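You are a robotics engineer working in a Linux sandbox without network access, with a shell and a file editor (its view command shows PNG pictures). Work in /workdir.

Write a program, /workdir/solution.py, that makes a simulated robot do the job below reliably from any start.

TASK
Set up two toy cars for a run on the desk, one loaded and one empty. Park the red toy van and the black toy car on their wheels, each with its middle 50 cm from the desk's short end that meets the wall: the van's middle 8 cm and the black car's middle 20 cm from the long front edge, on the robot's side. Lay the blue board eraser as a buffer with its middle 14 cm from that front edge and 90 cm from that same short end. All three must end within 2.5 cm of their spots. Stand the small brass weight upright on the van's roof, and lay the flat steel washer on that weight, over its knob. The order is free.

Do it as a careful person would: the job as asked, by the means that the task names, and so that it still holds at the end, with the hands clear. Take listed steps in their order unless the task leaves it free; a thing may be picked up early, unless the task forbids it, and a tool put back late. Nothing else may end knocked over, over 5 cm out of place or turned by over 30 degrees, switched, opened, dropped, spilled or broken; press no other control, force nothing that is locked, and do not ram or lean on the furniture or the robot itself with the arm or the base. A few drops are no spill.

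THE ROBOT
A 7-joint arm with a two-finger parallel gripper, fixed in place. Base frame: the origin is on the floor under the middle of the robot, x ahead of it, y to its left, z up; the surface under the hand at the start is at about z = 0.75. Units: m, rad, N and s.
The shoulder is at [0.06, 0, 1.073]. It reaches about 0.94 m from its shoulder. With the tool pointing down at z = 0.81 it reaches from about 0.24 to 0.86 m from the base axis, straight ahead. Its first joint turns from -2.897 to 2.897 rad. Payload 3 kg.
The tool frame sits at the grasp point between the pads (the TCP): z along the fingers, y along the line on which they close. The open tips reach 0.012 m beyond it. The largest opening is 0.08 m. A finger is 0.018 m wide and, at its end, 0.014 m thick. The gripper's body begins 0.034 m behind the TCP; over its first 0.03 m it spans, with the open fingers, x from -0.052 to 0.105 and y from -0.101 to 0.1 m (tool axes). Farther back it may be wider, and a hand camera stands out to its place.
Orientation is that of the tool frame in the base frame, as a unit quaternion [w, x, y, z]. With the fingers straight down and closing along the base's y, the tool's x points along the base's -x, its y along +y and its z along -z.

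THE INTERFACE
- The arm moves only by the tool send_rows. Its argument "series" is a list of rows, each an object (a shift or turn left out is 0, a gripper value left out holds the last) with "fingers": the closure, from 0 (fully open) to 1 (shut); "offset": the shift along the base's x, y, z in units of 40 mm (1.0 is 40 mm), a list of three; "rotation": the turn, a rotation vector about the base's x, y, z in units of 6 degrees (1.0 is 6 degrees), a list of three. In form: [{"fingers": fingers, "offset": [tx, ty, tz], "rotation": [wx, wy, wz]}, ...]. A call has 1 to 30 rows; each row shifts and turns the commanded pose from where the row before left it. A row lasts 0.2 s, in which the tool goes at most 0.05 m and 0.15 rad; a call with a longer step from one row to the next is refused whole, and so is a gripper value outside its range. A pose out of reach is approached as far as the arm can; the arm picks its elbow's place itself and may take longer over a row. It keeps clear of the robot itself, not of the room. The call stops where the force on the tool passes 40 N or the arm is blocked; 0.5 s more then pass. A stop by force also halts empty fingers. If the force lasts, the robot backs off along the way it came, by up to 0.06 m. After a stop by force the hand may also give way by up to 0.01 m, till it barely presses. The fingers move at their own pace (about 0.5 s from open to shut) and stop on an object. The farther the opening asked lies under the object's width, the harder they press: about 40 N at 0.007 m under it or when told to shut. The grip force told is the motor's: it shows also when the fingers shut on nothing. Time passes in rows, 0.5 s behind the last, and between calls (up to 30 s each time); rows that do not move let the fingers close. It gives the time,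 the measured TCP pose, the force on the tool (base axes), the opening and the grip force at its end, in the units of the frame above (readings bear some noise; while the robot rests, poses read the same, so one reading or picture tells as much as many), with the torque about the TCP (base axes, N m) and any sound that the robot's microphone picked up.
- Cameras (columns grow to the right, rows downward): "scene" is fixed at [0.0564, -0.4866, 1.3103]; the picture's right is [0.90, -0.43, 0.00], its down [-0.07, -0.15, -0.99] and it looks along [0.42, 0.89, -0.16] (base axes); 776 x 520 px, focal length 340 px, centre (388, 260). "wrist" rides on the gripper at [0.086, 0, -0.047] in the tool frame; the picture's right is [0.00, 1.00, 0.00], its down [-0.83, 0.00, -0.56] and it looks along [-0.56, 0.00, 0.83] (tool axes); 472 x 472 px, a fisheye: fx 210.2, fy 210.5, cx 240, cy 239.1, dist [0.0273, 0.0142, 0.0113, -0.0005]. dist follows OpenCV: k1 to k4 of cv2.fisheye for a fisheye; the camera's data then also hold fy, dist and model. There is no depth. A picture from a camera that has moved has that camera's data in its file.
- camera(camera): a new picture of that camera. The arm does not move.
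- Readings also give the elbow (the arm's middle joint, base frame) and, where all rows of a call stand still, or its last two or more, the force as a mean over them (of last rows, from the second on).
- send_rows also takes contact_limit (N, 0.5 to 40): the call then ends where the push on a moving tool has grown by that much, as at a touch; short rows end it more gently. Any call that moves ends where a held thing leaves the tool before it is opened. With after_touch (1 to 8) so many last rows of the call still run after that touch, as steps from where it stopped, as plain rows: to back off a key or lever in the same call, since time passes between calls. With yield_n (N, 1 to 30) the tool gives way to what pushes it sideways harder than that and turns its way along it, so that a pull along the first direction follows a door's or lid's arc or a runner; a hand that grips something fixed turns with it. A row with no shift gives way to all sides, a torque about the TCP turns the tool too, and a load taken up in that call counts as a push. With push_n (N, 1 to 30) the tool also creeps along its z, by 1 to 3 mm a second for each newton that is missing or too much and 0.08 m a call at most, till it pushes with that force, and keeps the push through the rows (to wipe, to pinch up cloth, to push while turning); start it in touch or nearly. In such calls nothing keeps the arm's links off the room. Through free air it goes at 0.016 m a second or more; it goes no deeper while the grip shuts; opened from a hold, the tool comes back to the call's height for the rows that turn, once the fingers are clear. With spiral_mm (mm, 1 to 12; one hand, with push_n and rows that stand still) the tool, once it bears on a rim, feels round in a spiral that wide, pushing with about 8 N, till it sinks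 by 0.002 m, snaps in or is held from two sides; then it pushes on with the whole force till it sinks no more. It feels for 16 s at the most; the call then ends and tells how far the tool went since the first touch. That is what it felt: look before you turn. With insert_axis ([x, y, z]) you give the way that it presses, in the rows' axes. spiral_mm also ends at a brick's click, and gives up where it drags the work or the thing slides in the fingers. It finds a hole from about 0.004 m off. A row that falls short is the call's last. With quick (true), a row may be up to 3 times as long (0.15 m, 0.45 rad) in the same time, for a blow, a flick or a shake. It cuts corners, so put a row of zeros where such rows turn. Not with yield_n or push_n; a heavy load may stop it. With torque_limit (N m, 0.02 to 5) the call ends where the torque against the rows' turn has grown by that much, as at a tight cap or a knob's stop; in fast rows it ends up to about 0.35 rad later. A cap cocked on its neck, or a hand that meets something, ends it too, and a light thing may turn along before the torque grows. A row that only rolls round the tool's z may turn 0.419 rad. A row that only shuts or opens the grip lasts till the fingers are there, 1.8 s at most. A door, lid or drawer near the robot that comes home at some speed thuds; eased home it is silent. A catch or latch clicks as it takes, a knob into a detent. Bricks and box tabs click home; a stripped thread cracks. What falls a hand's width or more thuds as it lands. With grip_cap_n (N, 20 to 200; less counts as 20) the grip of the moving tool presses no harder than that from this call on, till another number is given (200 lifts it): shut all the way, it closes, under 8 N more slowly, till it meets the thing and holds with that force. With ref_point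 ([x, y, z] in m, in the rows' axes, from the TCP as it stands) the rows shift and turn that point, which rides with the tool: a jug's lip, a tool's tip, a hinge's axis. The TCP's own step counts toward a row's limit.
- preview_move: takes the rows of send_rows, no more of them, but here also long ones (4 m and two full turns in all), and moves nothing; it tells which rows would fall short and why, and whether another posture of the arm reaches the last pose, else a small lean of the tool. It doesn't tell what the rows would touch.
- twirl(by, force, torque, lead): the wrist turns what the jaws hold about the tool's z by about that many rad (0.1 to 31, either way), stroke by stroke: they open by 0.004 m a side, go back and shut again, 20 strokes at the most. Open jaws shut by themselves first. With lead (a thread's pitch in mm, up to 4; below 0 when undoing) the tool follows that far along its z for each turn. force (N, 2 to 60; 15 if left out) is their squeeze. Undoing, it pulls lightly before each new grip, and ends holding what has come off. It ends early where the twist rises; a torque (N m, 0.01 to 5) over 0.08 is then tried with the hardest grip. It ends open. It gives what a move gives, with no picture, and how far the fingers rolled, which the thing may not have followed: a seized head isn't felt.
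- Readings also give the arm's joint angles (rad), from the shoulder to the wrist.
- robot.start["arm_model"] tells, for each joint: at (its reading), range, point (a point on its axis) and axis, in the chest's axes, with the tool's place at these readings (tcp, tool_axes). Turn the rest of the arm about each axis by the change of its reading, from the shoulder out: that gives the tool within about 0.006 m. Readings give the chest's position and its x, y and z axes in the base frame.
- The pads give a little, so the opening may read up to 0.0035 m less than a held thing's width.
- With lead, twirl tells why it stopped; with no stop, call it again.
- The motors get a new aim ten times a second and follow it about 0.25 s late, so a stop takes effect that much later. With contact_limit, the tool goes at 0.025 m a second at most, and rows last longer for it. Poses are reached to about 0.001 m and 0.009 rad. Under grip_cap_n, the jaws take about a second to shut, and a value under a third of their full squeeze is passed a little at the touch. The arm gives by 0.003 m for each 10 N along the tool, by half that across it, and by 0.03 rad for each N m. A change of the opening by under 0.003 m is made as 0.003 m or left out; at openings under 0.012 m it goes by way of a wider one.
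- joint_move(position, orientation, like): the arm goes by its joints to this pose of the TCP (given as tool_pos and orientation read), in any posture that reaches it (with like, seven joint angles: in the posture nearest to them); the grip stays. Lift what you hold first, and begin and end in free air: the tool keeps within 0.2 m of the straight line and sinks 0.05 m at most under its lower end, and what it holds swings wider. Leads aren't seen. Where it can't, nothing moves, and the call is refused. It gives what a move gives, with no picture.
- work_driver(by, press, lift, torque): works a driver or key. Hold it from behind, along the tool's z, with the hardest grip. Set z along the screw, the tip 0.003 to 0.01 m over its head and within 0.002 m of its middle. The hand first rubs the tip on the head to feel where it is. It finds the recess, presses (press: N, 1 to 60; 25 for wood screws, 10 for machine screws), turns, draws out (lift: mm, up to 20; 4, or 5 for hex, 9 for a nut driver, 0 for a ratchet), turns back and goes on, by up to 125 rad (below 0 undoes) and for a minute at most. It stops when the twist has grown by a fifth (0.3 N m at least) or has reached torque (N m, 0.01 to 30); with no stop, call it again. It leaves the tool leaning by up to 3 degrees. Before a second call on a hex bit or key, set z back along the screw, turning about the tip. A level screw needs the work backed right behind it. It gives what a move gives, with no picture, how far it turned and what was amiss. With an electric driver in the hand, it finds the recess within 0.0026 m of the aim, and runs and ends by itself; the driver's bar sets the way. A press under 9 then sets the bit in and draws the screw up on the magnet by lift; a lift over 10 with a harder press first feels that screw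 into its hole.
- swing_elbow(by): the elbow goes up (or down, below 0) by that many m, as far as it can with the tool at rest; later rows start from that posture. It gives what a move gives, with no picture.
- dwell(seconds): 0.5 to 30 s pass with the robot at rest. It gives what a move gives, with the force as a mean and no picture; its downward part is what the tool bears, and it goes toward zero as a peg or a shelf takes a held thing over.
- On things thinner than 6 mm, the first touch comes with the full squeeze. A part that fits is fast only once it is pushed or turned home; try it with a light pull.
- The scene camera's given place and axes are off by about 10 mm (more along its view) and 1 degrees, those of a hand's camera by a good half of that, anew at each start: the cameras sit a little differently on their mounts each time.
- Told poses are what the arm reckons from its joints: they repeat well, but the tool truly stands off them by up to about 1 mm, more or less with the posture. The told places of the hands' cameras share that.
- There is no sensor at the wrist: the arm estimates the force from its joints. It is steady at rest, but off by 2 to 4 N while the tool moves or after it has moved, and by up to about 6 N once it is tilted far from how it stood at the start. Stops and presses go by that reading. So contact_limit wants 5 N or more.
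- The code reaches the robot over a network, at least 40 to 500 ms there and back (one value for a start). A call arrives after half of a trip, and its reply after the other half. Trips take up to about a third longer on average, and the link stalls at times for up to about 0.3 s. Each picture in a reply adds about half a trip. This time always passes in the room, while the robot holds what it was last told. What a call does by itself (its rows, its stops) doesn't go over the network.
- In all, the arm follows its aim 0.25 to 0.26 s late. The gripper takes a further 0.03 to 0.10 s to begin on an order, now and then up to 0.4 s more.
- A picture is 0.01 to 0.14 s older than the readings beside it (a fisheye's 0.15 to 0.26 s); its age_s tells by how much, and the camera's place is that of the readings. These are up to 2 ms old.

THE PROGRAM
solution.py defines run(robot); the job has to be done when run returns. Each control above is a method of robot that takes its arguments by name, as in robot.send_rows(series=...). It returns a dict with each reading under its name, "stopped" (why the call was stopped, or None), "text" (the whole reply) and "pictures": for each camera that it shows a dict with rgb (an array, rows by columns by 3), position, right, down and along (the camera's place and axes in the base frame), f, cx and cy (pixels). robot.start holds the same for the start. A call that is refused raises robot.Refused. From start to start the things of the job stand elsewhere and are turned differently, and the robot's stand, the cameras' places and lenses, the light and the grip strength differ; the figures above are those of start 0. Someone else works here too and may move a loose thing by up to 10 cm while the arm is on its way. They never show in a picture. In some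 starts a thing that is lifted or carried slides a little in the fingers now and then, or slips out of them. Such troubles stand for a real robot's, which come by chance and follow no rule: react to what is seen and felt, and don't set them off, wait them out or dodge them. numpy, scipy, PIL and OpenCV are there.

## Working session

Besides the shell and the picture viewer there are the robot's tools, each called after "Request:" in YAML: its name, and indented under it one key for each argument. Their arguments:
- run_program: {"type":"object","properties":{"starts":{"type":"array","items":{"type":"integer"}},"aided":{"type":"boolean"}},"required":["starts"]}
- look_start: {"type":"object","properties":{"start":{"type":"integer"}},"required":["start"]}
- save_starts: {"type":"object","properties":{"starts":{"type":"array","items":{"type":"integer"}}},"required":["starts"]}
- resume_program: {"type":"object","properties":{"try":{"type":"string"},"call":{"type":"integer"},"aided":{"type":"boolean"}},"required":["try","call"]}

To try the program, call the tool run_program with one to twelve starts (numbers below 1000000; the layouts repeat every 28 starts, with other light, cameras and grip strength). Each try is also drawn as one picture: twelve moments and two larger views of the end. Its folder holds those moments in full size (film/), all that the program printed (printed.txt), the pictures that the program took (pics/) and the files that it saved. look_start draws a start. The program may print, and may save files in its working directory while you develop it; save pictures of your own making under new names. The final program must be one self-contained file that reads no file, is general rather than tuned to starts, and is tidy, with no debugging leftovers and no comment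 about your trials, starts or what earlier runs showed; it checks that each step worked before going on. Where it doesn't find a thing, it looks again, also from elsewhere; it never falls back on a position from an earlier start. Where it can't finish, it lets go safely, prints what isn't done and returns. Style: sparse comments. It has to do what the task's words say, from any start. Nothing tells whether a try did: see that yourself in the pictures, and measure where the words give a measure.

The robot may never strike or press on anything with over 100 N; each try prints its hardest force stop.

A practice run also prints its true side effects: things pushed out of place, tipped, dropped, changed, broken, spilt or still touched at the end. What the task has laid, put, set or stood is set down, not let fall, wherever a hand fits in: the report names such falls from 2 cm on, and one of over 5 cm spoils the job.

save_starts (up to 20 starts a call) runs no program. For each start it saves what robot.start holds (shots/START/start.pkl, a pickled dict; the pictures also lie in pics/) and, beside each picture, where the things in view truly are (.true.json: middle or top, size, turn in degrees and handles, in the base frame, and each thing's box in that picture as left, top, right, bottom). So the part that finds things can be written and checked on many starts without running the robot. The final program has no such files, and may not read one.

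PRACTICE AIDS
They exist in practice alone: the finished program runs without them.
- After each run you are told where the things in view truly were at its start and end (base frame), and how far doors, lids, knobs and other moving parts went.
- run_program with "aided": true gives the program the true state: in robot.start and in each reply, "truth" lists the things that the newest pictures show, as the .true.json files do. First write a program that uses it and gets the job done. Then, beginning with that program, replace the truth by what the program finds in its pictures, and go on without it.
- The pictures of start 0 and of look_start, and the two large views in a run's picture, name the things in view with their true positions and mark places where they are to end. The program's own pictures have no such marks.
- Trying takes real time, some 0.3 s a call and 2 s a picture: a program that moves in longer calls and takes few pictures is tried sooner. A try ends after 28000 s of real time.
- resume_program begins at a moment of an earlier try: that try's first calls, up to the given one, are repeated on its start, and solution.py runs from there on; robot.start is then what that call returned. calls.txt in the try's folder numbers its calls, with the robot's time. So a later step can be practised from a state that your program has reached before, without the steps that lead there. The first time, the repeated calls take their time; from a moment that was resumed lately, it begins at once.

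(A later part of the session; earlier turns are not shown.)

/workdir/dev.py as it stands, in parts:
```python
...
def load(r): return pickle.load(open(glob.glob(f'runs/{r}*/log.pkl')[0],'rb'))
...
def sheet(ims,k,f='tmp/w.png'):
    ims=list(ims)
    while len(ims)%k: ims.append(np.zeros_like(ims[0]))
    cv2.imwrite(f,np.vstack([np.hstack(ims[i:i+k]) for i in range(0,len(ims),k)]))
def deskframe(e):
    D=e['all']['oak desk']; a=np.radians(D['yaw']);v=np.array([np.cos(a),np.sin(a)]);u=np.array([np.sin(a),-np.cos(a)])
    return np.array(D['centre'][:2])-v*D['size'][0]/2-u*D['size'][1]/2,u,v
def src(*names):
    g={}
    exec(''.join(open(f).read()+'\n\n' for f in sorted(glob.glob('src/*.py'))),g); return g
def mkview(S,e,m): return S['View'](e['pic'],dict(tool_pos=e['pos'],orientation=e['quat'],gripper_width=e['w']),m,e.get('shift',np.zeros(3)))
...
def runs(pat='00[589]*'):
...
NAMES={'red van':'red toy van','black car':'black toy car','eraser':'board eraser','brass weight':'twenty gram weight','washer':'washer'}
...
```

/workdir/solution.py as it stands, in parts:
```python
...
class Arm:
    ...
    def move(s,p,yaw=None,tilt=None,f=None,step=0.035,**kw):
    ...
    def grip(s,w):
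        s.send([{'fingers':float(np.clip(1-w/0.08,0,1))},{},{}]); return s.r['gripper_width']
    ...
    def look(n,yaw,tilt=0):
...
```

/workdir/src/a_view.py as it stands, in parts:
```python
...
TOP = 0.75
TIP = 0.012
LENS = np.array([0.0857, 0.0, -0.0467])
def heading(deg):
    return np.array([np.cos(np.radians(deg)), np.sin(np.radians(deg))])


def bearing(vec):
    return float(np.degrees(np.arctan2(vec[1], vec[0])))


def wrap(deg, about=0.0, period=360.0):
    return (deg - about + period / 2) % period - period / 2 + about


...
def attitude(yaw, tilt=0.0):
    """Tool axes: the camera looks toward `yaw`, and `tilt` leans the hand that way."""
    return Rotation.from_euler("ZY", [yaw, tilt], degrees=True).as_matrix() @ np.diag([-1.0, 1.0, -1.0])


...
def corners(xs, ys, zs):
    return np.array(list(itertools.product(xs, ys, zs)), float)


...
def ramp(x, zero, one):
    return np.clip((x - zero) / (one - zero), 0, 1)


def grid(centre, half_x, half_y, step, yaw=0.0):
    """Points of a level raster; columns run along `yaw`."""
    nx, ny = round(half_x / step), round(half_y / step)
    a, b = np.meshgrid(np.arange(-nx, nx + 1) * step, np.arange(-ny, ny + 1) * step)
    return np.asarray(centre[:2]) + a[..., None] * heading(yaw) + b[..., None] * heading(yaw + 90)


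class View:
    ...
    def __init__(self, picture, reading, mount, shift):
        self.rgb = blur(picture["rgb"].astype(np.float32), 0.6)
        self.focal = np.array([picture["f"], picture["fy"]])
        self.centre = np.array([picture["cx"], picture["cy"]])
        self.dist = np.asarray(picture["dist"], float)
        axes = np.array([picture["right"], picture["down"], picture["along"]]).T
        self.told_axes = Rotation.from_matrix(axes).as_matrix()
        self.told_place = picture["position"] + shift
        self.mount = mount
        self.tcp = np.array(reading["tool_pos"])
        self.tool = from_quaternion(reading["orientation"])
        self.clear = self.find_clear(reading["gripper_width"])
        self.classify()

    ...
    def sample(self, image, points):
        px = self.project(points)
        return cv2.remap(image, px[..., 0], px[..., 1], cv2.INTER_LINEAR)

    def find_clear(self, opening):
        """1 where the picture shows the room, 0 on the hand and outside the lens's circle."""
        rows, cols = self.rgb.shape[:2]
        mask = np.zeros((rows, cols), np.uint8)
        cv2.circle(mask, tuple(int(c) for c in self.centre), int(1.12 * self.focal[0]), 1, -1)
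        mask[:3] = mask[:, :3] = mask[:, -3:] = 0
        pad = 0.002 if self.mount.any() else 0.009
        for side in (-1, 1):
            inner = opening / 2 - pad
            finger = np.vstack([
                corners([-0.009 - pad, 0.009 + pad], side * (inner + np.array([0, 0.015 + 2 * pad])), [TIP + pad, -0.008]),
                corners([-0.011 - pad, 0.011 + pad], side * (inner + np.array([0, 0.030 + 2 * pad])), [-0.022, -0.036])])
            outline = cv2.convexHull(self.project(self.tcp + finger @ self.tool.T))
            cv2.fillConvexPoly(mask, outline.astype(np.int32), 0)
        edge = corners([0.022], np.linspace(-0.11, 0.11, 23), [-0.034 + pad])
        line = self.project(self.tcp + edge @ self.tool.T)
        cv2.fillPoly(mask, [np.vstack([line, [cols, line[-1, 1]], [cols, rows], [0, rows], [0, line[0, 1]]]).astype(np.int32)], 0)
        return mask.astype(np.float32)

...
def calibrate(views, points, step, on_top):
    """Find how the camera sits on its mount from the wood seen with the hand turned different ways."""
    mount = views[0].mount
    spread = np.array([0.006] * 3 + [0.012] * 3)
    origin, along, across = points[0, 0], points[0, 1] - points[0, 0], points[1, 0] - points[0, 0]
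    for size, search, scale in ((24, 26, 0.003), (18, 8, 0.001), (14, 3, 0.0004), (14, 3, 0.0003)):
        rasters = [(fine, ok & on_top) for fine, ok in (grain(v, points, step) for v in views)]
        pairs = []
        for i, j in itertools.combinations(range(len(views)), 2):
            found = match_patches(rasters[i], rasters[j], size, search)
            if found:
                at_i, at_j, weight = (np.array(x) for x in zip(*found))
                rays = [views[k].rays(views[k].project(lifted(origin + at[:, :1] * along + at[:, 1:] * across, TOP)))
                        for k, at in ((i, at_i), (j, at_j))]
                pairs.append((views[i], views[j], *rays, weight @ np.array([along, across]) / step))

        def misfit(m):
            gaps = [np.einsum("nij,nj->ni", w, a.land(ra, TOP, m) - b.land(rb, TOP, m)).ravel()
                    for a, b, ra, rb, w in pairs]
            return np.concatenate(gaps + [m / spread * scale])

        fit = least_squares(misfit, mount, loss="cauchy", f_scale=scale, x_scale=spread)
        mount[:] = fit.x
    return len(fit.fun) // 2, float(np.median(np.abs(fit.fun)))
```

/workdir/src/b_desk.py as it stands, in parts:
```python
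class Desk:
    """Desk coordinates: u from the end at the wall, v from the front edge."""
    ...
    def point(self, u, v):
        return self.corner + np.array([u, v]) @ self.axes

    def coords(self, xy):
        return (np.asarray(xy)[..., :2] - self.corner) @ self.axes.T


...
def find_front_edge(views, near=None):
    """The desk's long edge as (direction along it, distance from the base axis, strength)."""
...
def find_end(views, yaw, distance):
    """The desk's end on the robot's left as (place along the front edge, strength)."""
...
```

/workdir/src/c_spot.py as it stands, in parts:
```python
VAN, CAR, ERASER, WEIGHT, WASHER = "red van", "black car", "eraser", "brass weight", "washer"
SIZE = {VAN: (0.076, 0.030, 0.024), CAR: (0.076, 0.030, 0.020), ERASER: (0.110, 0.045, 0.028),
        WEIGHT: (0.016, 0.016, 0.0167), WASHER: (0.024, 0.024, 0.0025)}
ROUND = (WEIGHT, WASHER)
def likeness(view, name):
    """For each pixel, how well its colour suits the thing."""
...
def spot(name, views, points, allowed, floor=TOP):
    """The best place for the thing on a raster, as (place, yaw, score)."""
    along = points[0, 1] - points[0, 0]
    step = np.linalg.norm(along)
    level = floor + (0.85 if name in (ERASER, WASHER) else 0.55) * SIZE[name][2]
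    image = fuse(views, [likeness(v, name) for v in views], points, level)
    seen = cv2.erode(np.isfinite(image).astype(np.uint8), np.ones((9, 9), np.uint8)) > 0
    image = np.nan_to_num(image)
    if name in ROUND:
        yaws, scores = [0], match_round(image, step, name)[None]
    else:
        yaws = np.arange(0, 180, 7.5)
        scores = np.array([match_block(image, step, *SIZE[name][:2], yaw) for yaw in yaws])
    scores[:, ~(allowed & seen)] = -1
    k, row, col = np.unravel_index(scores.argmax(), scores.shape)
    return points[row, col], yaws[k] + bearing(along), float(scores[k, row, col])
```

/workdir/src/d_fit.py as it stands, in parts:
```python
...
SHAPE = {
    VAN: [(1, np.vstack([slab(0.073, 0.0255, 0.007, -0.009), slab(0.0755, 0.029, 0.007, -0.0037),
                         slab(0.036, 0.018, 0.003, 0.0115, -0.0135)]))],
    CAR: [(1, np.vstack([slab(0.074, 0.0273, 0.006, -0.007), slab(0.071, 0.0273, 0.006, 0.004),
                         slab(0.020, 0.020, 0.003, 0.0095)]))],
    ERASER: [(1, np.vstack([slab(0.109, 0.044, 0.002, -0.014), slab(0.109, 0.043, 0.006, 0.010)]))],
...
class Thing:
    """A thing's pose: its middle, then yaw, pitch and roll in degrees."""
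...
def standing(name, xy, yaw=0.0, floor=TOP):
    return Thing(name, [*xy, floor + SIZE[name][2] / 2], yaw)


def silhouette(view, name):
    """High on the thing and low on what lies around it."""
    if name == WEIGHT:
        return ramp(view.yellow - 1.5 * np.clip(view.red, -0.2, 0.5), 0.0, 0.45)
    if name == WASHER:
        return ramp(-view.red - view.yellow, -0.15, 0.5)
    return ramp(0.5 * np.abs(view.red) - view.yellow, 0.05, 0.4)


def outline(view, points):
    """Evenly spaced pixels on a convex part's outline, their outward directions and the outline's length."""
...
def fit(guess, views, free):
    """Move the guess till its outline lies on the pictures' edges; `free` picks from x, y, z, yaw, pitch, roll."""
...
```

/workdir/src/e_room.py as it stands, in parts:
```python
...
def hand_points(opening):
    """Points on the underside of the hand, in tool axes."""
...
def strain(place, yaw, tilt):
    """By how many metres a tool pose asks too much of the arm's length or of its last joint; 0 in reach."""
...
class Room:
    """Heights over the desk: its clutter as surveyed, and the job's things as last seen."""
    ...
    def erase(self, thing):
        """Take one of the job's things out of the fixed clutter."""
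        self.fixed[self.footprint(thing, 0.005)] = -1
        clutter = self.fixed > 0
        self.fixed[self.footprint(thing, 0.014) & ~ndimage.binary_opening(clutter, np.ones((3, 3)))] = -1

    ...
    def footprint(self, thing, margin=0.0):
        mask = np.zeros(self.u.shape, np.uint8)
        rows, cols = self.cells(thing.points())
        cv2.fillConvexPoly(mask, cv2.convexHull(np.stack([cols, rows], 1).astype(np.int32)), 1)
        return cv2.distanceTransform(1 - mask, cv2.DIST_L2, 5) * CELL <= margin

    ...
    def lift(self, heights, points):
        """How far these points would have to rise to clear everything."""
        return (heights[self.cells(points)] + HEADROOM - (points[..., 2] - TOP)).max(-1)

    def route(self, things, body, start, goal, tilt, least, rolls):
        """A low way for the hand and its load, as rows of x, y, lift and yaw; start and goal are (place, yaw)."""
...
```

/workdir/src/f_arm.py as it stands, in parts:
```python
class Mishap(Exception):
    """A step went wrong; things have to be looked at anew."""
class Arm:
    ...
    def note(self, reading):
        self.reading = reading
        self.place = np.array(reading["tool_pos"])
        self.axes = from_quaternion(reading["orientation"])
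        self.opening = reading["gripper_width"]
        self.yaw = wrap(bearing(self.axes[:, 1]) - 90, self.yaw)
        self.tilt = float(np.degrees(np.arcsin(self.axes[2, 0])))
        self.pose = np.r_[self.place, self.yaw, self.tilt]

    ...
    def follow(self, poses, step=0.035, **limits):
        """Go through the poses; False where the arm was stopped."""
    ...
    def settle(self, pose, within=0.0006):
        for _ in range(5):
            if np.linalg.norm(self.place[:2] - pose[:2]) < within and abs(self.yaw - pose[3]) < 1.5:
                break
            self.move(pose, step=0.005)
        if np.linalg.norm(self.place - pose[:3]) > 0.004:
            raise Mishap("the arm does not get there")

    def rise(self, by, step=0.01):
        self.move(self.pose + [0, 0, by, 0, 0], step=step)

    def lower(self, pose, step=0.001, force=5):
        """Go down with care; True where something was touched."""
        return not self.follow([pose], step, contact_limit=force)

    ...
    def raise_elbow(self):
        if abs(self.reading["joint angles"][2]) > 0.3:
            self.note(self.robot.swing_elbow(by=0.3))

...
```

View /workdir/tmp/w.png

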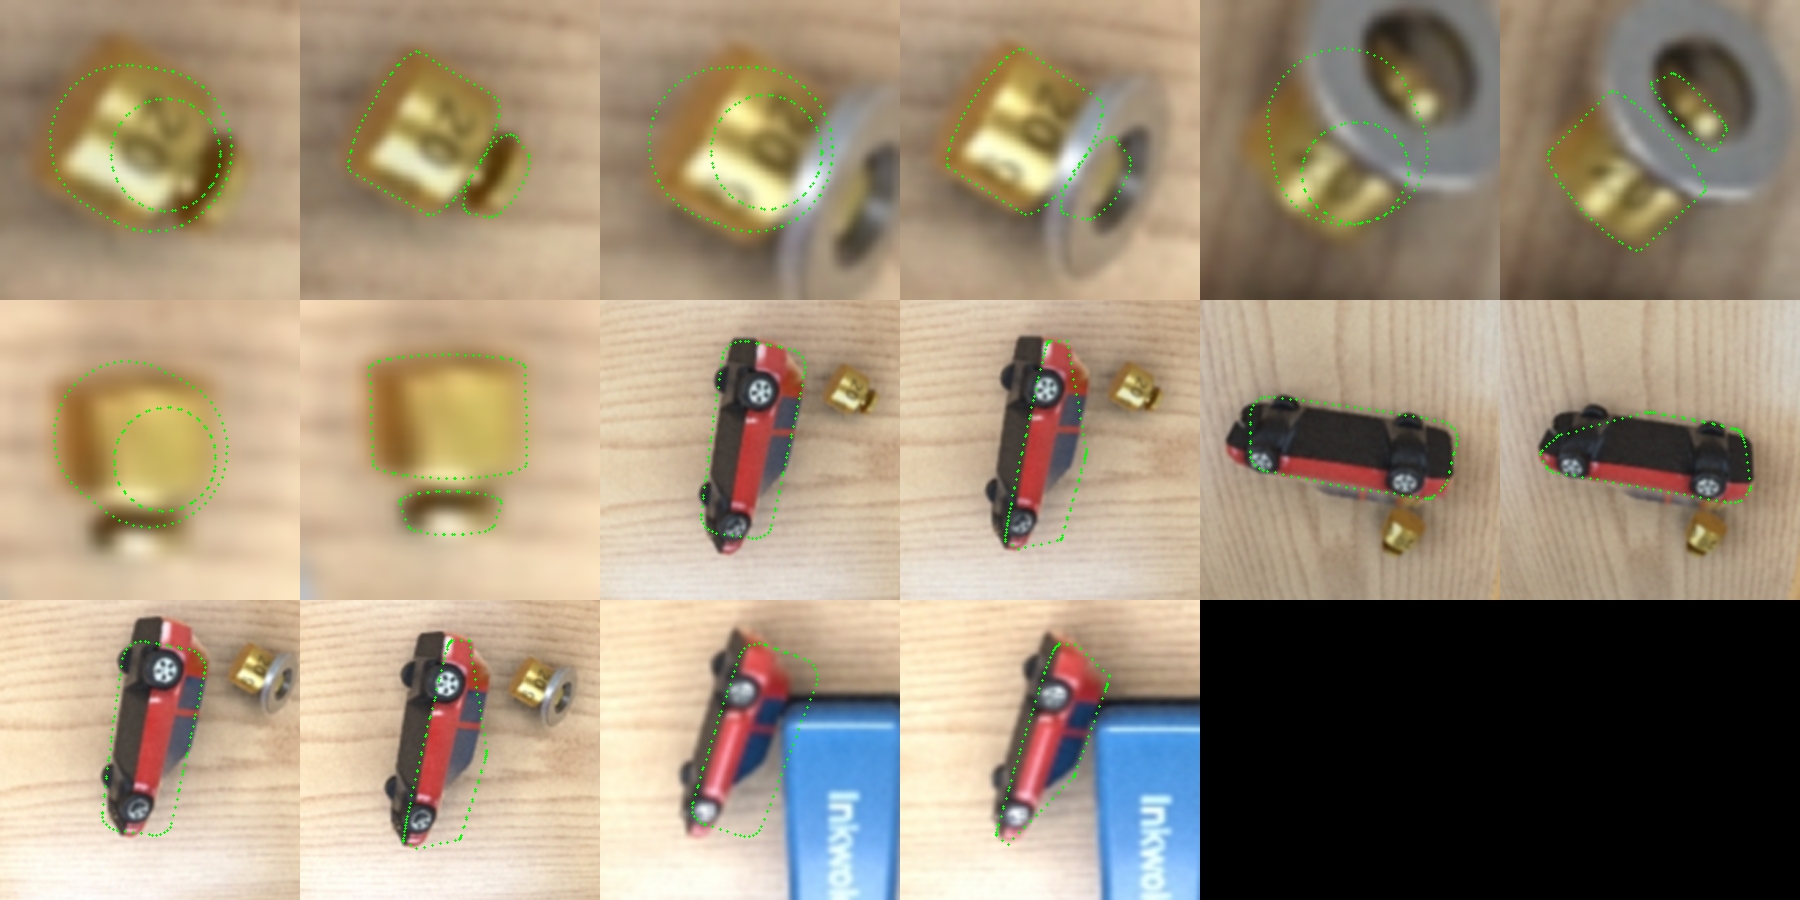

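```bash
cd /workdir && python - <<'E'
s=open('/workdir/src/d_fit.py').read()
s=s.replace("    return ramp(0.5 * np.abs(view.red) - view.yellow, 0.05, 0.4)","    return np.maximum(ramp(0.5 * np.abs(view.red) - view.yellow, 0.05, 0.4), ramp(view.light, -0.5, -1.0))")
s+='''

def mean_over(name, views, thing, xs, ys, z):
    """How well a patch, given in the thing's own axes, has the colour of `name`."""
    points = thing.place + corners(xs, ys, [z])[None] @ thing.axes.T
    return float(np.mean([v.sample(likeness(v, name), points) for v in views]))


def facing(van, views):
    """The same van with its yaw toward its bonnet: the windscreen is not red."""
    ahead, behind = (mean_over(VAN, views, van, s * np.linspace(0.005, 0.013, 5), [-0.005, 0, 0.005], 0.009) for s in (1, -1))
    return van if ahead < behind else fit(standing(VAN, van.xy, van.yaw + 180), views, (0, 1, 3))


def on_van(van, xy):
    return van is not None and all(np.abs((xy - van.xy) @ van.axes[:2, :2]) < [0.036, 0.014])


def measure(name, xy, yaw, views, van):
    """The pose that best explains close pictures of a thing near `xy`."""
    if name == WASHER:
        if on_van(van, xy) or len(views) > 1:
            floors = (0.0, 0.02, 0.034) if on_van(van, xy) else (0.0,)
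            guesses = [Thing(name, [*xy, TOP + z + 0.002], 0, *lean) for z in floors
                       for lean in ((0, 0), (25, 0), (-25, 0), (0, 25), (0, -25))]
            return max((fit(g, views, (0, 1, 2, 4, 5)) for g in guesses), key=lambda t: t.score)
        return fit(standing(name, xy), views, (0, 1))
    if name == WEIGHT:
        floor = TOP + SIZE[VAN][2] * on_van(van, xy)
        poses = [fit(standing(name, xy, 0, floor), views, (0, 1))]
        poses += [fit(Thing(name, [*xy, floor + 0.008], turn, 90), views, (0, 1, 3)) for turn in range(0, 360, 45)]
        return max(poses, key=lambda t: t.score)
    thing = max((fit(standing(name, xy, yaw + turn), views, (0, 1, 3)) for turn in (-6, 0, 6)), key=lambda t: t.score)
    return facing(thing, views) if name == VAN else thing
'''
open('/workdir/src/d_fit.py','w').write(s)
E
cat > src/g_job.py <<'E'
GOAL = {VAN: (0.50, 0.08, 0), CAR: (0.50, 0.20, 0), ERASER: (0.90, 0.14, 90)}
ORDER = (VAN, CAR, WEIGHT, WASHER, ERASER)
SURE = {VAN: 0.22, CAR: 0.33, ERASER: 0.3, WEIGHT: 0.25, WASHER: 0.25}
TIP_HEIGHT = {VAN: 0.0035, CAR: 0.003, ERASER: 0.005, WEIGHT: 0.002, WASHER: 0.0}
ROOF = -0.011
CRUISE = 0.975
CARRY = 0.012
# Where the camera stands for the survey: u, v and yaw from the front edge's direction.
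SURVEY = ((0.33, 0.20, 110), (0.47, 0.03, 90), (0.55, 0.30, 240), (0.70, 0.03, 90), (0.72, 0.20, 15), (0.92, 0.22, 90),
          (0.95, 0.03, 90), (1.12, 0.03, 70), (1.20, 0.15, 180), (1.00, 0.36, 225), (0.82, 0.38, 255))


def camera_over(xy, z, yaw, tilt=0.0):
    """The tool pose that puts the camera at this place."""
    return np.r_[np.r_[xy, z] - attitude(yaw, tilt) @ LENS, yaw, tilt]


def tip_depth(tilt):
    return TIP * np.cos(np.radians(tilt)) + 0.009 * abs(np.sin(np.radians(tilt)))


def usable_yaw(yaw, xy):
    return wrap(yaw, bearing(xy) + 45)


class Job:
    def __init__(self, robot):
        self.arm = Arm(robot)
        self.things = {}
        self.done = set()
        self.false_leads = []
        self.desk = self.room = None

    def overlook(self, xy, yaw):
        """A picture from cruising height, as nearly over `xy` as the arm reaches."""
        pose = camera_over(xy, CRUISE - LENS[2], usable_yaw(yaw, xy))
        pose[3] = np.clip(pose[3], bearing(pose) - 112, bearing(pose) + 202)
        while strain(pose[:3], *pose[3:]) > 0:
            pose[:2] += 0.01 * heading(bearing(pose)) * np.sign(0.55 - np.linalg.norm(pose[:2]))
        self.arm.move(np.r_[self.arm.place[:2], max(CRUISE, self.arm.place[2]), self.arm.pose[3:]], step=0.025)
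        self.arm.move(pose)
        self.arm.raise_elbow()
        return self.arm.look()

    def find_desk(self):
        views = [self.arm.look(self.arm.robot.start["pictures"]["wrist"])]
        for turn in (0, 60, -60, 120):
            if turn:
                views.append(self.overlook(0.45 * heading(bearing(self.arm.place)), turn))
            yaw, distance, strength = find_front_edge(views)
            if strength > 0.4:
                break
        else:
            raise Mishap("the desk's front edge was not found")
        views = []
        for along in (-0.15, -0.32, -0.45, -0.56):
            views.append(self.overlook(along * heading(yaw) + (distance + 0.08) * heading(yaw + 90), yaw + 180))
            end, strength = find_end(views, yaw, distance)
            if strength > 0.45 and along - end < 0.36:
                self.desk = Desk(end * heading(yaw) + distance * heading(yaw + 90), yaw)
                return views
        raise Mishap("the desk's end at the wall was not found")

    def survey(self):
        return [self.overlook(self.desk.point(u, v), self.desk.yaw + yaw) for u, v, yaw in SURVEY]

    def learn_desk(self):
        views = self.find_desk() + self.survey()
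        points = grid(self.desk.point(0.7, 0.2), 0.65, 0.22, 0.001, self.desk.yaw)
        calibrate(views, points, 0.001, self.desk.coords(points)[..., 1] > 0.045)
        for view in views:
            view.clear = view.find_clear()
        yaw, distance, _ = find_front_edge(views, (self.desk.yaw, self.desk.corner @ self.desk.axes[1]))
        end = find_end(views, yaw, distance)[0]
        # The rounded edges turn dark a little inside the outline.
        self.desk = Desk((end - 0.009) * heading(yaw) + (distance - 0.0015) * heading(yaw + 90), yaw)
        self.room = Room(self.desk, views)
        for name in ORDER:
            if self.search(name, views):
                self.room.erase(self.things[name])

    def search(self, name, views, near=None):
        """Note where the pictures show the thing, if they do."""
        centre, size = (self.desk.point(0.75, 0.26), (0.75, 0.3)) if near is None else (near, (0.17, 0.17))
        points = grid(centre, *size, 0.002, self.desk.yaw)
        allowed = (self.desk.coords(points) > 0.005).all(-1)
        for kind, xy in self.false_leads:
            allowed &= (kind != name) | (np.linalg.norm(points - xy, axis=-1) > 0.03)
        leads = [Thing(name, [*xy, TOP + SIZE[name][2] / 2], yaw, score=score) for xy, yaw, score in spot(name, views, points, allowed)]
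        van = self.things.get(VAN)
        if name in ROUND and van and VAN in self.done:
            roof = grid(van.xy, 0.06, 0.06, 0.001, self.desk.yaw)
            floor = TOP + SIZE[VAN][2] + 0.0105 * (name == WASHER)
            leads += [Thing(name, [*xy, floor + SIZE[name][2] / 2], score=score)
                      for xy, _, score in spot(name, views, roof, True, floor) if on_van(van, xy)]
        leads = [lead for lead in leads if lead.score > SURE[name]]
        if name == WEIGHT:
            for lead in leads:
                nearest = sorted(views, key=lambda v: np.linalg.norm(v.pose()[0] - lead.place))[:3]
                lead.score += 2 * fit(lead, nearest, (0, 1)).score
        if leads:
            self.things[name] = max(leads, key=lambda t: t.score)
        return bool(leads)

    def find(self, name):
        """Look near the thing's last place from two sides, then all over the desk."""
        last = self.things.pop(name, None)
        if last:
            views = [self.overlook(last.xy, self.desk.yaw + turn) for turn in (200, 70)]
            if self.search(name, views, last.xy):
                return
        if not self.search(name, self.survey()):
            raise Mishap(f"the {name} was not found")

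    def others(self, name=None):
        return [thing for key, thing in self.things.items() if key != name]

    def travel(self, pose):
        """Take the empty hand to a pose: up as far as needed, across and down."""
        arm = self.arm
        way = np.linspace(arm.pose, pose, 25)
        way[:, 2] = z = max(arm.place[2], pose[2])
        points = np.array([p[:3] + hand_points(arm.opening) @ attitude(*p[3:]).T for p in way])
        z += max(0, self.room.lift(self.room.heights(self.others(), 0.012), points).max() + 0.01)
        far = np.linalg.norm(pose[:2] - arm.place[:2]) > 0.2
        z = CRUISE if far else min(z, CRUISE)
        if z > arm.place[2] + 0.002:
            arm.rise(z - arm.place[2], 0.02)
        arm.move(np.r_[pose[:2], z, pose[3:]], step=0.035 if far else 0.02)
        if z > 0.9:
            arm.raise_elbow()
        if z > pose[2] + 0.002:
            arm.move(pose, step=0.02)

    def is_free(self, pose, heights):
        points = pose[:3] + hand_points(0.08) @ attitude(*pose[3:]).T
        return strain(pose[:3], *pose[3:]) == 0 and self.room.lift(heights, points) < 0

    def look_down(self, thing, yaw, tilt=0.0, aside=0.0):
        """A close picture from over the thing, with the hand turned as nearly to `yaw` as there is room for."""
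        heights = self.room.heights(self.others(), 0.012)
        z = thing.place[2] + (0.1 if thing.name in ROUND else 0.14)
        options = [(abs(turn) + abs(lean - tilt) + 2000 * up + 2000 * back, yaw + turn, lean, up, back)
                   for turn in range(-180, 180, 15) for lean in {0.0, tilt, 30.0, 45.0}
                   for up in (0, 0.03, 0.06, 0.12) for back in (0, 0.03, 0.06)]
        for _, angle, lean, up, back in sorted(options):
            pose = camera_over(thing.xy - (back + aside) * heading(angle), z + up, usable_yaw(angle, thing.xy), lean)
            if self.is_free(pose, heights):
                self.travel(pose)
                return self.arm.look()
        raise Mishap(f"there is no way to look at the {thing.name}")

    def examine(self, name):
        """The thing's pose from a close look; it is searched for where it has gone."""
        for _ in range(5):
            if name not in self.things:
                self.find(name)
            guess = self.things[name]
            grasps = self.grasps(guess)
            yaw, tilt = grasps[0][0][3:] if grasps else (self.desk.yaw + 90, 0.0)
            views = [self.look_down(guess, yaw, tilt)]
            thing = self.sight(guess, views)
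            if thing.score < 0.33 and self.search(name, views, guess.xy):
                thing = self.sight(self.things[name], views)
            if thing.score < 0.33:
                self.false_leads.append((name, guess.xy))
                self.things[name] = guess
                self.find(name)
                self.false_leads = self.false_leads[-1:] if name in (WEIGHT, CAR) else []
                continue
            self.things[name] = thing
            if np.linalg.norm(thing.xy - guess.xy) < 0.015:
                return thing
        raise Mishap(f"the {name} could not be made out")

    def sight(self, guess, views):
        van = self.things.get(VAN)
        if guess.name == WASHER and on_van(van, guess.xy):
            views = views + [self.look_down(guess, van.yaw + turn, aside=0.07) for turn in (10, 180)]
        return measure(guess.name, guess.xy, guess.yaw, views, van)

    def grasps(self, thing):
        """Ways to take the thing, the best first, each as (pose, opening)."""
        name, square = thing.name, self.desk.yaw + 90
        foot = max(thing.points()[:, 2].min() if thing.place[2] > TOP + 0.02 else TOP, TOP)
        if name in ROUND:
            on_rim = self.desk.coords(thing.xy)[1] < RIM + 0.008
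            options = [(abs(turn) / 90 + on_rim * 3 * abs(np.sin(np.radians(turn))), square + turn, 0.0, 0.0)
                       for turn in range(-180, 180, 15)]
        else:
            slides = (0, -0.015, 0.015, -0.03, 0.03) if name == ERASER else (0, -0.008, 0.008)
            options = [(abs(wrap(thing.yaw + turn - square)) / 180 + tilt / 30 + 60 * abs(slide), thing.yaw + turn, tilt, slide)
                       for turn in (0, 180) for tilt in (0.0, 20.0, 30.0, 40.0, 50.0) for slide in slides]
        maps = [(price, self.room.heights(self.others(name), margin)) for price, margin in ((0, 0.012), (0.7, 0.008), (2, 0.004), (6, 0.0))]
        found = []
        for cost, yaw, tilt, slide in options:
            yaw = usable_yaw(yaw, thing.xy)
            place = np.r_[thing.xy + slide * heading(thing.yaw), foot + TIP_HEIGHT[name] + tip_depth(tilt)]
            cost += 500 * strain(place, yaw, tilt)
            for tight, gap in ((0, 0.008), (0.6, 0.004)):
                opening = SIZE[name][1] + 2 * gap
                points = place + hand_points(opening) @ attitude(yaw, tilt).T
                price = next((price for price, heights in maps if self.room.lift(heights, points) < 0), None)
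                if price is not None and cost < 12:
                    found.append((cost + tight + price, np.r_[place, yaw, tilt], opening))
        return [option[1:] for option in sorted(found, key=lambda option: option[0])]

    def pick(self, thing):
        """Close the fingers on the thing; gives its pose in tool axes as (middle, axes)."""
        arm, name = self.arm, thing.name
        grasps = self.grasps(thing)
        if not grasps:
            raise Mishap(f"there is no room to take the {name}")
        pose, opening = grasps[0]
        self.travel(pose + [0, 0, SIZE[name][2] + 0.012, 0, 0])
        if name != WASHER and not self.is_still(thing, arm.look()):
            raise Mishap(f"the {name} has moved")
        arm.grip(opening)
        arm.settle(pose + [0, 0, SIZE[name][2] + 0.004, 0, 0])
        if name == WASHER and thing.place[2] < TOP + 0.01:
            touched = arm.lower(pose - [0, 0, 0.004, 0, 0], 0.0005)
            if touched and arm.place[2] > pose[2] + 0.002:
                raise Mishap("the fingers landed on something")
            arm.rise(0.0004)
        elif arm.lower(pose, 0.004, 7) and arm.place[2] > pose[2] + 0.002:
            raise Mishap("the fingers landed on something")
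        arm.grip(0)
        if not 0.65 * SIZE[name][1] < arm.opening < SIZE[name][1] + 0.003:
            raise Mishap(f"the fingers did not get the {name}")
        arm.load = arm.opening
        middle = (thing.place - arm.place) @ arm.axes * [1, 0, 1]
        return middle, arm.axes.T @ thing.axes

    def is_still(self, thing, view):
        seen = fit(thing, [view], (0, 1))
        return seen.score > 0.15 and np.linalg.norm(seen.xy - thing.xy) < 0.007

    def carry(self, name, hold, xy, yaw):
        """Take what is held low over the desk till its middle is over `xy`; gives the pose for desk height there."""
        arm = self.arm
        start = arm.pose
        shape = np.vstack([points for _, points in SHAPE[name]])
        body = np.vstack([hand_points(arm.opening), hold[0] + shape @ hold[1].T])
        end = np.r_[xy - (attitude(yaw, start[4]) @ hold[0])[:2], start[2], yaw, start[4]]
        way = self.room.route(self.others(name), body, (start[:3], start[3]), (end[:3], yaw), start[4], CARRY, name in (VAN, CAR))
        poses = [np.r_[x, y, start[2] + lift, angle, start[4]] for x, y, lift, angle in way]
        try:
            arm.move(poses[0], step=0.006)
            arm.move(*poses[1:], step=0.012)
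        finally:
            self.things[name] = standing(name, (arm.place + arm.axes @ hold[0])[:2], bearing((arm.axes @ hold[1])[:, 0]))
        return end

    def set_down(self, name, pose, press=0.0015):
        arm = self.arm
        arm.settle(np.r_[pose[:2], arm.place[2], pose[3:]], 0.001)
        arm.lower(pose - [0, 0, press, 0, 0])
        self.release(name)

    def release(self, name):
        arm = self.arm
        arm.grip(arm.opening + 0.006)
        arm.grip(SIZE[name][1] + 0.012)
        arm.rise(SIZE[name][2] + 0.015, 0.008)
        arm.grip(0.08)

    def at_goal(self, name):
        u, v, yaw = GOAL[name]
        return standing(name, self.desk.point(u, v), self.desk.yaw + yaw)

    def is_placed(self, thing, within):
        van, weight = self.things.get(VAN), self.things.get(WEIGHT)
        if thing.name == WEIGHT:
            return van and thing.lean < 20 and all(np.abs((thing.xy - van.xy) @ van.axes[:2, :2] - [ROOF, 0]) < [0.008, 0.0035])
        if thing.name == WASHER:
            return weight and thing.lean < 14 and np.linalg.norm(thing.xy - weight.xy) < 0.0045 and \
                abs(thing.place[2] - weight.place[2] - 0.003) < 0.003
        return thing.lean < 20 and np.linalg.norm(thing.xy - self.at_goal(thing.name).xy) < within

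    def put_aside(self, thing, hold=None):
        """Set a thing on the nearest bare place that is clear of the rim, the goals and everything else."""
        room, name = self.room, thing.name
        taken = room.heights(self.others(name) + [self.at_goal(key) for key in GOAL], 0.0) > 0
        free = ndimage.distance_transform_edt(~taken) * CELL > SIZE[name][0] / 2 + 0.05
        free &= (room.v > SIZE[name][0] / 2 + 0.07) & (room.v < 0.2) & (room.u > 0.3) & (room.u < 1.15)
        if not free.any():
            raise Mishap(f"there is no free place for the {name}")
        places = room.points[free]
        xy = places[np.linalg.norm(places - thing.xy, axis=1).argmin()]
        hold = hold or self.pick(thing)
        pose = self.carry(name, hold, xy, usable_yaw(self.arm.yaw if name in GOAL else self.desk.yaw + 90, xy))
        pose[2] = TOP + SIZE[name][2] / 2 - (self.arm.axes @ hold[0])[2]
        self.set_down(name, pose)

    def park(self, thing):
        name, goal = thing.name, self.at_goal(thing.name)
        near = self.room.footprint(goal, 0.024)
        for other in self.others(name):
            if other.name not in self.done and (near & self.room.footprint(other)).any():
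                return self.put_aside(self.examine(other.name))
        hold = self.pick(thing)
        turns = [wrap(goal.yaw - thing.yaw) + 180 * k for k in (-2, -1, 0, 1, 2)]

        def cost(turn):
            backward = name == VAN and abs(wrap(thing.yaw + turn - goal.yaw)) > 90
            return abs(turn) + 100 * backward + 1e5 * strain(goal.place, self.arm.yaw + turn, self.arm.tilt)

        self.set_down(name, self.carry(name, hold, goal.xy, self.arm.yaw + min(turns, key=cost)))

    def load_van(self, weight):
        van = self.things[VAN]
        hold = self.pick(weight)
        xy = van.xy + ROOF * heading(van.yaw)
        pose = self.carry(WEIGHT, hold, xy, wrap(van.yaw + 90, self.desk.yaw + 90, 180))
        pose[2] = TOP + SIZE[VAN][2] + SIZE[WEIGHT][2] / 2 - (self.arm.axes @ hold[0])[2]
        self.set_down(WEIGHT, pose)

    def crown_weight(self, washer):
        arm, van, weight = self.arm, self.things[VAN], self.things[WEIGHT]
        if self.desk.coords(washer.xy)[1] < RIM + 0.006 or washer.place[2] > TOP + 0.01:
            return self.put_aside(washer)
        hold = self.pick(washer)
        # The roof falls toward the rear, and the knob leans with it.
        knob = weight.xy - 0.0004 * heading(van.yaw)
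        pose = self.carry(WASHER, hold, knob, wrap(van.yaw + 90, self.desk.yaw + 90, 180))
        view = arm.look()
        pose[2] += SIZE[VAN][2] + SIZE[WEIGHT][2] + 0.003
        arm.lower(pose, 0.002)
        arm.settle(pose, 0.0004)
        arm.lower(pose - [0, 0, 0.009, 0, 0], 0.0007)
        self.things[WASHER] = standing(WASHER, knob, 0, TOP + SIZE[VAN][2] + 0.0105)
        self.release(WASHER)

    def advance(self, name):
        """One try at bringing a thing to where it belongs."""
        thing = self.examine(name)
        if self.is_placed(thing, 0.012):
            self.done.add(name)
        elif name == WEIGHT:
            self.load_van(thing)
        elif name == WASHER:
            self.crown_weight(thing)
        else:
            self.park(thing)

    def let_go(self):
        """Set down whatever is held and take the hand up out of the way."""
        arm = self.arm
        if arm.load and abs(arm.opening - arm.load) < 0.0035:
            arm.load = None
            arm.lower(np.r_[arm.place[:2], TOP + tip_depth(arm.tilt), arm.pose[3:]], 0.002)
        arm.grip(max(arm.opening, arm.load or 0) + 0.012)
        arm.follow([np.r_[arm.place[:2], max(arm.place[2], TOP + 0.075), arm.pose[3:]]], 0.01)
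        arm.grip(0.08)

    def work(self):
        tries = dict.fromkeys(ORDER, 0)
        needs = {WEIGHT: VAN, WASHER: WEIGHT}
        while True:
            name = next((n for n in ORDER if n not in self.done and tries[n] < 12 and (n not in needs or needs[n] in self.done)), None)
            if name is None:
                return
            tries[name] += 1
            try:
                self.advance(name)
            except Mishap as trouble:
                print(f"{name}: {trouble}")
                self.let_go()


def run(robot):
    job = Job(robot)
    try:
        job.learn_desk()
        job.work()
    except (Mishap, robot.Refused) as trouble:
        print(trouble)
    job.let_go()
    job.arm.follow([np.r_[job.arm.place[:2], CRUISE, job.arm.pose[3:]]], 0.025)
    left = [name for name in ORDER if name not in job.done]
    print("Not done: " + ", ".join(left) if left else "Done.")
E
python - <<'E'
s=open('/workdir/src/c_spot.py').read()
a=s.index('    scores[:, ~(allowed & seen)] = -1')
s=s[:a]+'''    best = np.where(allowed & seen, scores.max(0), -1)
    found = []
    for _ in range(3):
        at = np.unravel_index(best.argmax(), best.shape)
        found.append((points[at], yaws[scores[:, at[0], at[1]].argmax()] + bearing(along), float(best[at])))
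        best[np.linalg.norm(points - points[at], axis=-1) < 0.04] = -1
    return found
'''
s=s.replace('"""The best place for the thing on a raster, as (place, yaw, score)."""','"""The likeliest places for the thing on a raster, each as (place, yaw, score)."""')
open('/workdir/src/c_spot.py','w').write(s)
s=open('/workdir/src/a_view.py').read()
s=s.replace('''        self.clear = self.find_clear(reading["gripper_width"])''','''        self.opening = reading["gripper_width"]
        self.clear = self.find_clear()''').replace("def find_clear(self, opening):","def find_clear(self):").replace("inner = opening / 2 - pad","inner = self.opening / 2 - pad")
s=s.replace("    return len(fit.fun) // 2, float(np.median(np.abs(fit.fun)))\n","")
s=s.replace('''        fit = least_squares(misfit, mount, loss="cauchy", f_scale=scale, x_scale=spread)
        mount[:] = fit.x
''','''        mount[:] = least_squares(misfit, mount, loss="cauchy", f_scale=scale, x_scale=spread).x
''')
open('/workdir/src/a_view.py','w').write(s)
E
cat > devhook.py <<'E'


import sys as _sys, pickle as _pickle, traceback as _tb, time as _time
_real_run = run
_NAMES = {'red van':'red toy van','black car':'black toy car','eraser':'board eraser','brass weight':'twenty gram weight','washer':'washer'}
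class _Spy:
    def __init__(s, robot):
        s._r = robot; s.start = robot.start; s.Refused = robot.Refused; s.log = []; s.T = {}; s.last = robot.start; s.n = 0; s.job = None; s.maxf = 0
        for t in robot.start.get('truth', []): s.T[t['name']] = t
    def __getattr__(s, k):
        f = getattr(s._r, k)
        def g(**kw):
            r = f(**kw); s.n += 1
            for t in r.get('truth', []): s.T[t['name']] = t
            if k == 'camera':
                st = [x.name for x in _tb.extract_stack() if x.name in _TR]
                a = s.job.arm
                s.log.append(dict(tag='/'.join(st[-3:]), pic=r['pictures']['wrist'], truth=r.get('truth', []), all=dict(s.T), pos=s.last['tool_pos'], quat=s.last['orientation'], w=s.last['gripper_width'], yaw=a.yaw, tilt=a.tilt, call=s.n, t=s.last['time_s']))
            elif 'tool_pos' in r:
                s.last = r
                if r['stopped']: print('      stop#%d' % s.n, r['stopped'][:90], r['tool_pos'], r['wrist_force'], r['gripper_width'])
                if 'out of reach' in r['text']: print('      REACH#%d' % s.n, r['tool_pos'], r['joint angles'])
                for key in r:
                    if 'sound' in key or 'hear' in key: print('      SOUND#%d' % s.n, r[key])
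            return r
        return g
_TR = 'learn_desk survey find examine sight pick carry set_down release put_aside park load_van crown_weight let_go right recheck glance'.split()
def _fmt(x):
    if isinstance(x, Thing):
        s = '%s(%.4f %.4f %.4f y%.0f l%.0f s%.2f)' % (x.name, *x.place, x.yaw, x.lean, x.score)
        T = _spy.T.get(_NAMES[x.name])
        if T: s += '[err %s y%.0f tl%d]' % (np.round((x.place - T['centre']) * 1000, 1), wrap(x.yaw - T['yaw']) * (x.name not in ROUND), T['tilt'])
        return s
    if isinstance(x, np.ndarray): return np.array2string(x, precision=4, suppress_small=True) if x.size < 7 else ''
    if isinstance(x, (list, tuple)): return '' if len(x) and isinstance(x[0], View) else '(' + ' '.join(map(_fmt, x[:3])) + ')'
    if isinstance(x, View): return ''
    return '%.4g' % x if isinstance(x, float) else str(x)
def _trace(k):
    f = getattr(Job, k)
    def g(self, *a, **kw):
        _spy.job = self; n = _spy.n
        try: r = f(self, *a, **kw)
        except Exception as e:
            print('  #%d-%d %s %s RAISED %r' % (n, _spy.n, k, _fmt(a[0]) if a else '', e)); raise
        if k == 'search': r2 = self.things.get(a[0]) if r else None
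        else: r2 = r
        print('  #%d-%d t%.0f p%d %s %s -> %s | %s w%.4f' % (n, _spy.n, _spy.last['time_s'], len(_spy.log), k, (a[0].name if isinstance(a[0], Thing) else _fmt(a[0])) if a else '', _fmt(r2), _fmt(self.arm.pose) if k in ('pick', 'carry', 'release') else '', self.arm.opening))
        return r
    setattr(Job, k, g)
for _k in 'learn_desk search find sight pick carry release put_aside let_go right recheck is_still in_place'.split():
    if hasattr(Job, _k): _trace(_k)
_route = Room.route
def _r2(self, *a):
    w = _route(self, *a); uv = self.desk.coords(w[:, :2])
    print('      route', ' '.join('(%.2f %.2f h%.0f y%.0f)' % (*uv[i], w[i, 2] * 1000, w[i, 3]) for i in np.linspace(0, len(w) - 1, 7).astype(int)), 'maxlift %.0f n%d' % (w[:, 2].max() * 1000, (w[:, 2] > CARRY + 0.004).sum())); return w
Room.route = _r2
def run(robot):
    global _spy
    _spy = _Spy(robot); o = _sys.stdout; _sys.stdout = open('out.txt', 'w'); t = _time.process_time()
    try: _real_run(_spy)
    except Exception: print(_tb.format_exc())
    finally:
        j = _spy.job
        _sys.stdout.close(); _sys.stdout = o
        if j is not None and j.desk is not None:
            _pickle.dump(dict(log=_spy.log, mount=j.arm.mount, shift=np.median(j.arm.shifts[:12], 0), desk=(j.desk.corner, j.desk.yaw), fixed=j.room and j.room.fixed), open('dev.pkl', 'wb'))
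        L = open('out.txt').read().splitlines()
        print(' / '.join(l for l in L if not l.startswith(' '))[-500:], 't%.0f calls %d pics %d cpu %.0f' % (_spy.last['time_s'], _spy.n, len(_spy.log), _time.process_time() - t))
E
cat > mk.sh <<'E'
#!/bin/bash
# mk.sh [dev]
python - "$@" <<'P'
import glob,sys
s='\n\n'.join(open(f).read() for f in sorted(glob.glob('/workdir/src/*.py')))
for a in sys.argv[1:]: s+=open('/workdir/'+('devhook.py' if a=='dev' else a)).read()
open('/workdir/solution.py','w').write(s); compile(s,'solution.py','exec'); print(len(s.splitlines()),'lines')
P
E
chmod +x mk.sh; ./mk.sh dev
cat > t_route.py <<'E'
from dev import *
import time
S=src(); globals().update(S); ims=[]
class R0: start=pickle.load(open('shots/0/start.pkl','rb'))
for r,L,m in runs('009*'):
    c,u,v=deskframe(L[0]); E=[e for e in L if e['tag']=='survey']; V=[mkview(S,e,m) for e in E]
    J=Job(R0); J.desk=Desk(c,-45); J.room=Room(J.desk,V); t=time.time()
    for n in ORDER:
        assert J.search(n,V); J.room.erase(J.things[n]); err=np.linalg.norm(J.things[n].xy-E[-1]['all'][NAMES[n]]['centre'][:2])
        if err>0.008: print('BAD',r,n,err)
    H=J.room.heights(J.others(),0); im=cv2.applyColorMap(np.clip(H/0.2*255,0,255).astype(np.uint8),cv2.COLORMAP_JET); im[H<0]=255; K=4; im=cv2.resize(im,None,fx=K,fy=K,interpolation=cv2.INTER_NEAREST)
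    out=r
    for n,col in zip(ORDER,((0,0,255),(0,0,0),(0,180,220),(120,120,120),(255,100,0))):
        th=J.things[n]; G=J.grasps(th)
        if not G: out+=' NOGRASP '+n; continue
        pose,op=G[0]; ax=attitude(*pose[3:]); hold=((th.place-pose[:3])@ax,ax.T@th.axes)
        body=np.vstack([hand_points(SIZE[n][1]),hold[0]+np.vstack([p for _,p in SHAPE[n]])@hold[1].T])
        g=J.at_goal(n).xy if n in GOAL else J.desk.point(0.489,0.08); y={VAN:-45,CAR:135}.get(n,45)
        w=J.room.route(J.others(n),body,(pose[:3],pose[3]),(np.r_[g,pose[2]],y),pose[4],CARRY,n in(VAN,CAR))
        out+=' | y%.0f t%.0f o%.0f h%.0f n%d'%(pose[3],pose[4],op*1000,w[:,2].max()*1000,(w[:,2]>0.016).sum())
        for x in w[::2]:
            p=(J.desk.coords(x[:2])-J.room.origin)/CELL*K+K/2; d=heading(x[3]+45)*14
            cv2.circle(im,tuple(p.astype(int)),2 if x[2]<0.016 else 5,col,-1); cv2.line(im,tuple(p.astype(int)),tuple((p-d).astype(int)),col,1)
        J.things[n]=J.at_goal(n) if n in GOAL else standing(n,g,0,0.774)
    print(out,'%.0fs'%(time.time()-t)); ims.append(im[::-1][200:760,400:1330].copy())
sheet(ims,2)
E
python t_route.py
```

```text
1149 lines
009_start10 | y45 t0 o46 h12 n0 | y158 t30 o38 h12 n0 | y15 t0 o32 h29 n9 | y45 t0 o40 h46 n9 | y45 t0 o61 h12 n0 5s
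009_start12 | y45 t0 o46 h12 n0 | y158 t30 o38 h28 n6 | y90 t0 o32 h29 n8 | y45 t0 o40 h46 n9 | y45 t0 o61 h12 n0 5s
BAD 009_start13 brass weight 0.7041236600969035
009_start13 | y45 t0 o46 h12 n0 | y-22 t0 o38 h12 n0 | y-30 t0 o32 h31 n18 | y45 t0 o40 h46 n9 | y45 t0 o61 h12 n0 5s
009_start14 | y45 t0 o46 h12 n0 | y158 t20 o38 h27 n10 | y-45 t0 o32 h29 n8 | y30 t0 o40 h46 n9 | y45 t0 o61 h12 n0 5s
009_start16 | y45 t0 o46 h19 n10 | y158 t30 o38 h28 n13 | y-45 t0 o32 h29 n9 | y60 t0 o40 h46 n9 | y45 t0 o61 h12 n0 5s
009_start23 | y45 t0 o46 h27 n22 | y158 t20 o38 h27 n22 | y45 t0 o32 h29 n8 | y45 t0 o40 h46 n8 | y45 t0 o61 h12 n0 5s
009_start3 | y45 t0 o46 h12 n0 | y-22 t0 o38 h12 n0 | y60 t0 o32 h29 n8 | y45 t0 o40 h46 n9 | y45 t0 o61 h12 n0 5s
009_start5 | y45 t0 o46 h12 n0 | y-22 t0 o38 h28 n22 NOGRASP brass weight | y45 t0 o40 h30 n9 | y45 t0 o61 h12 n0 5s
```

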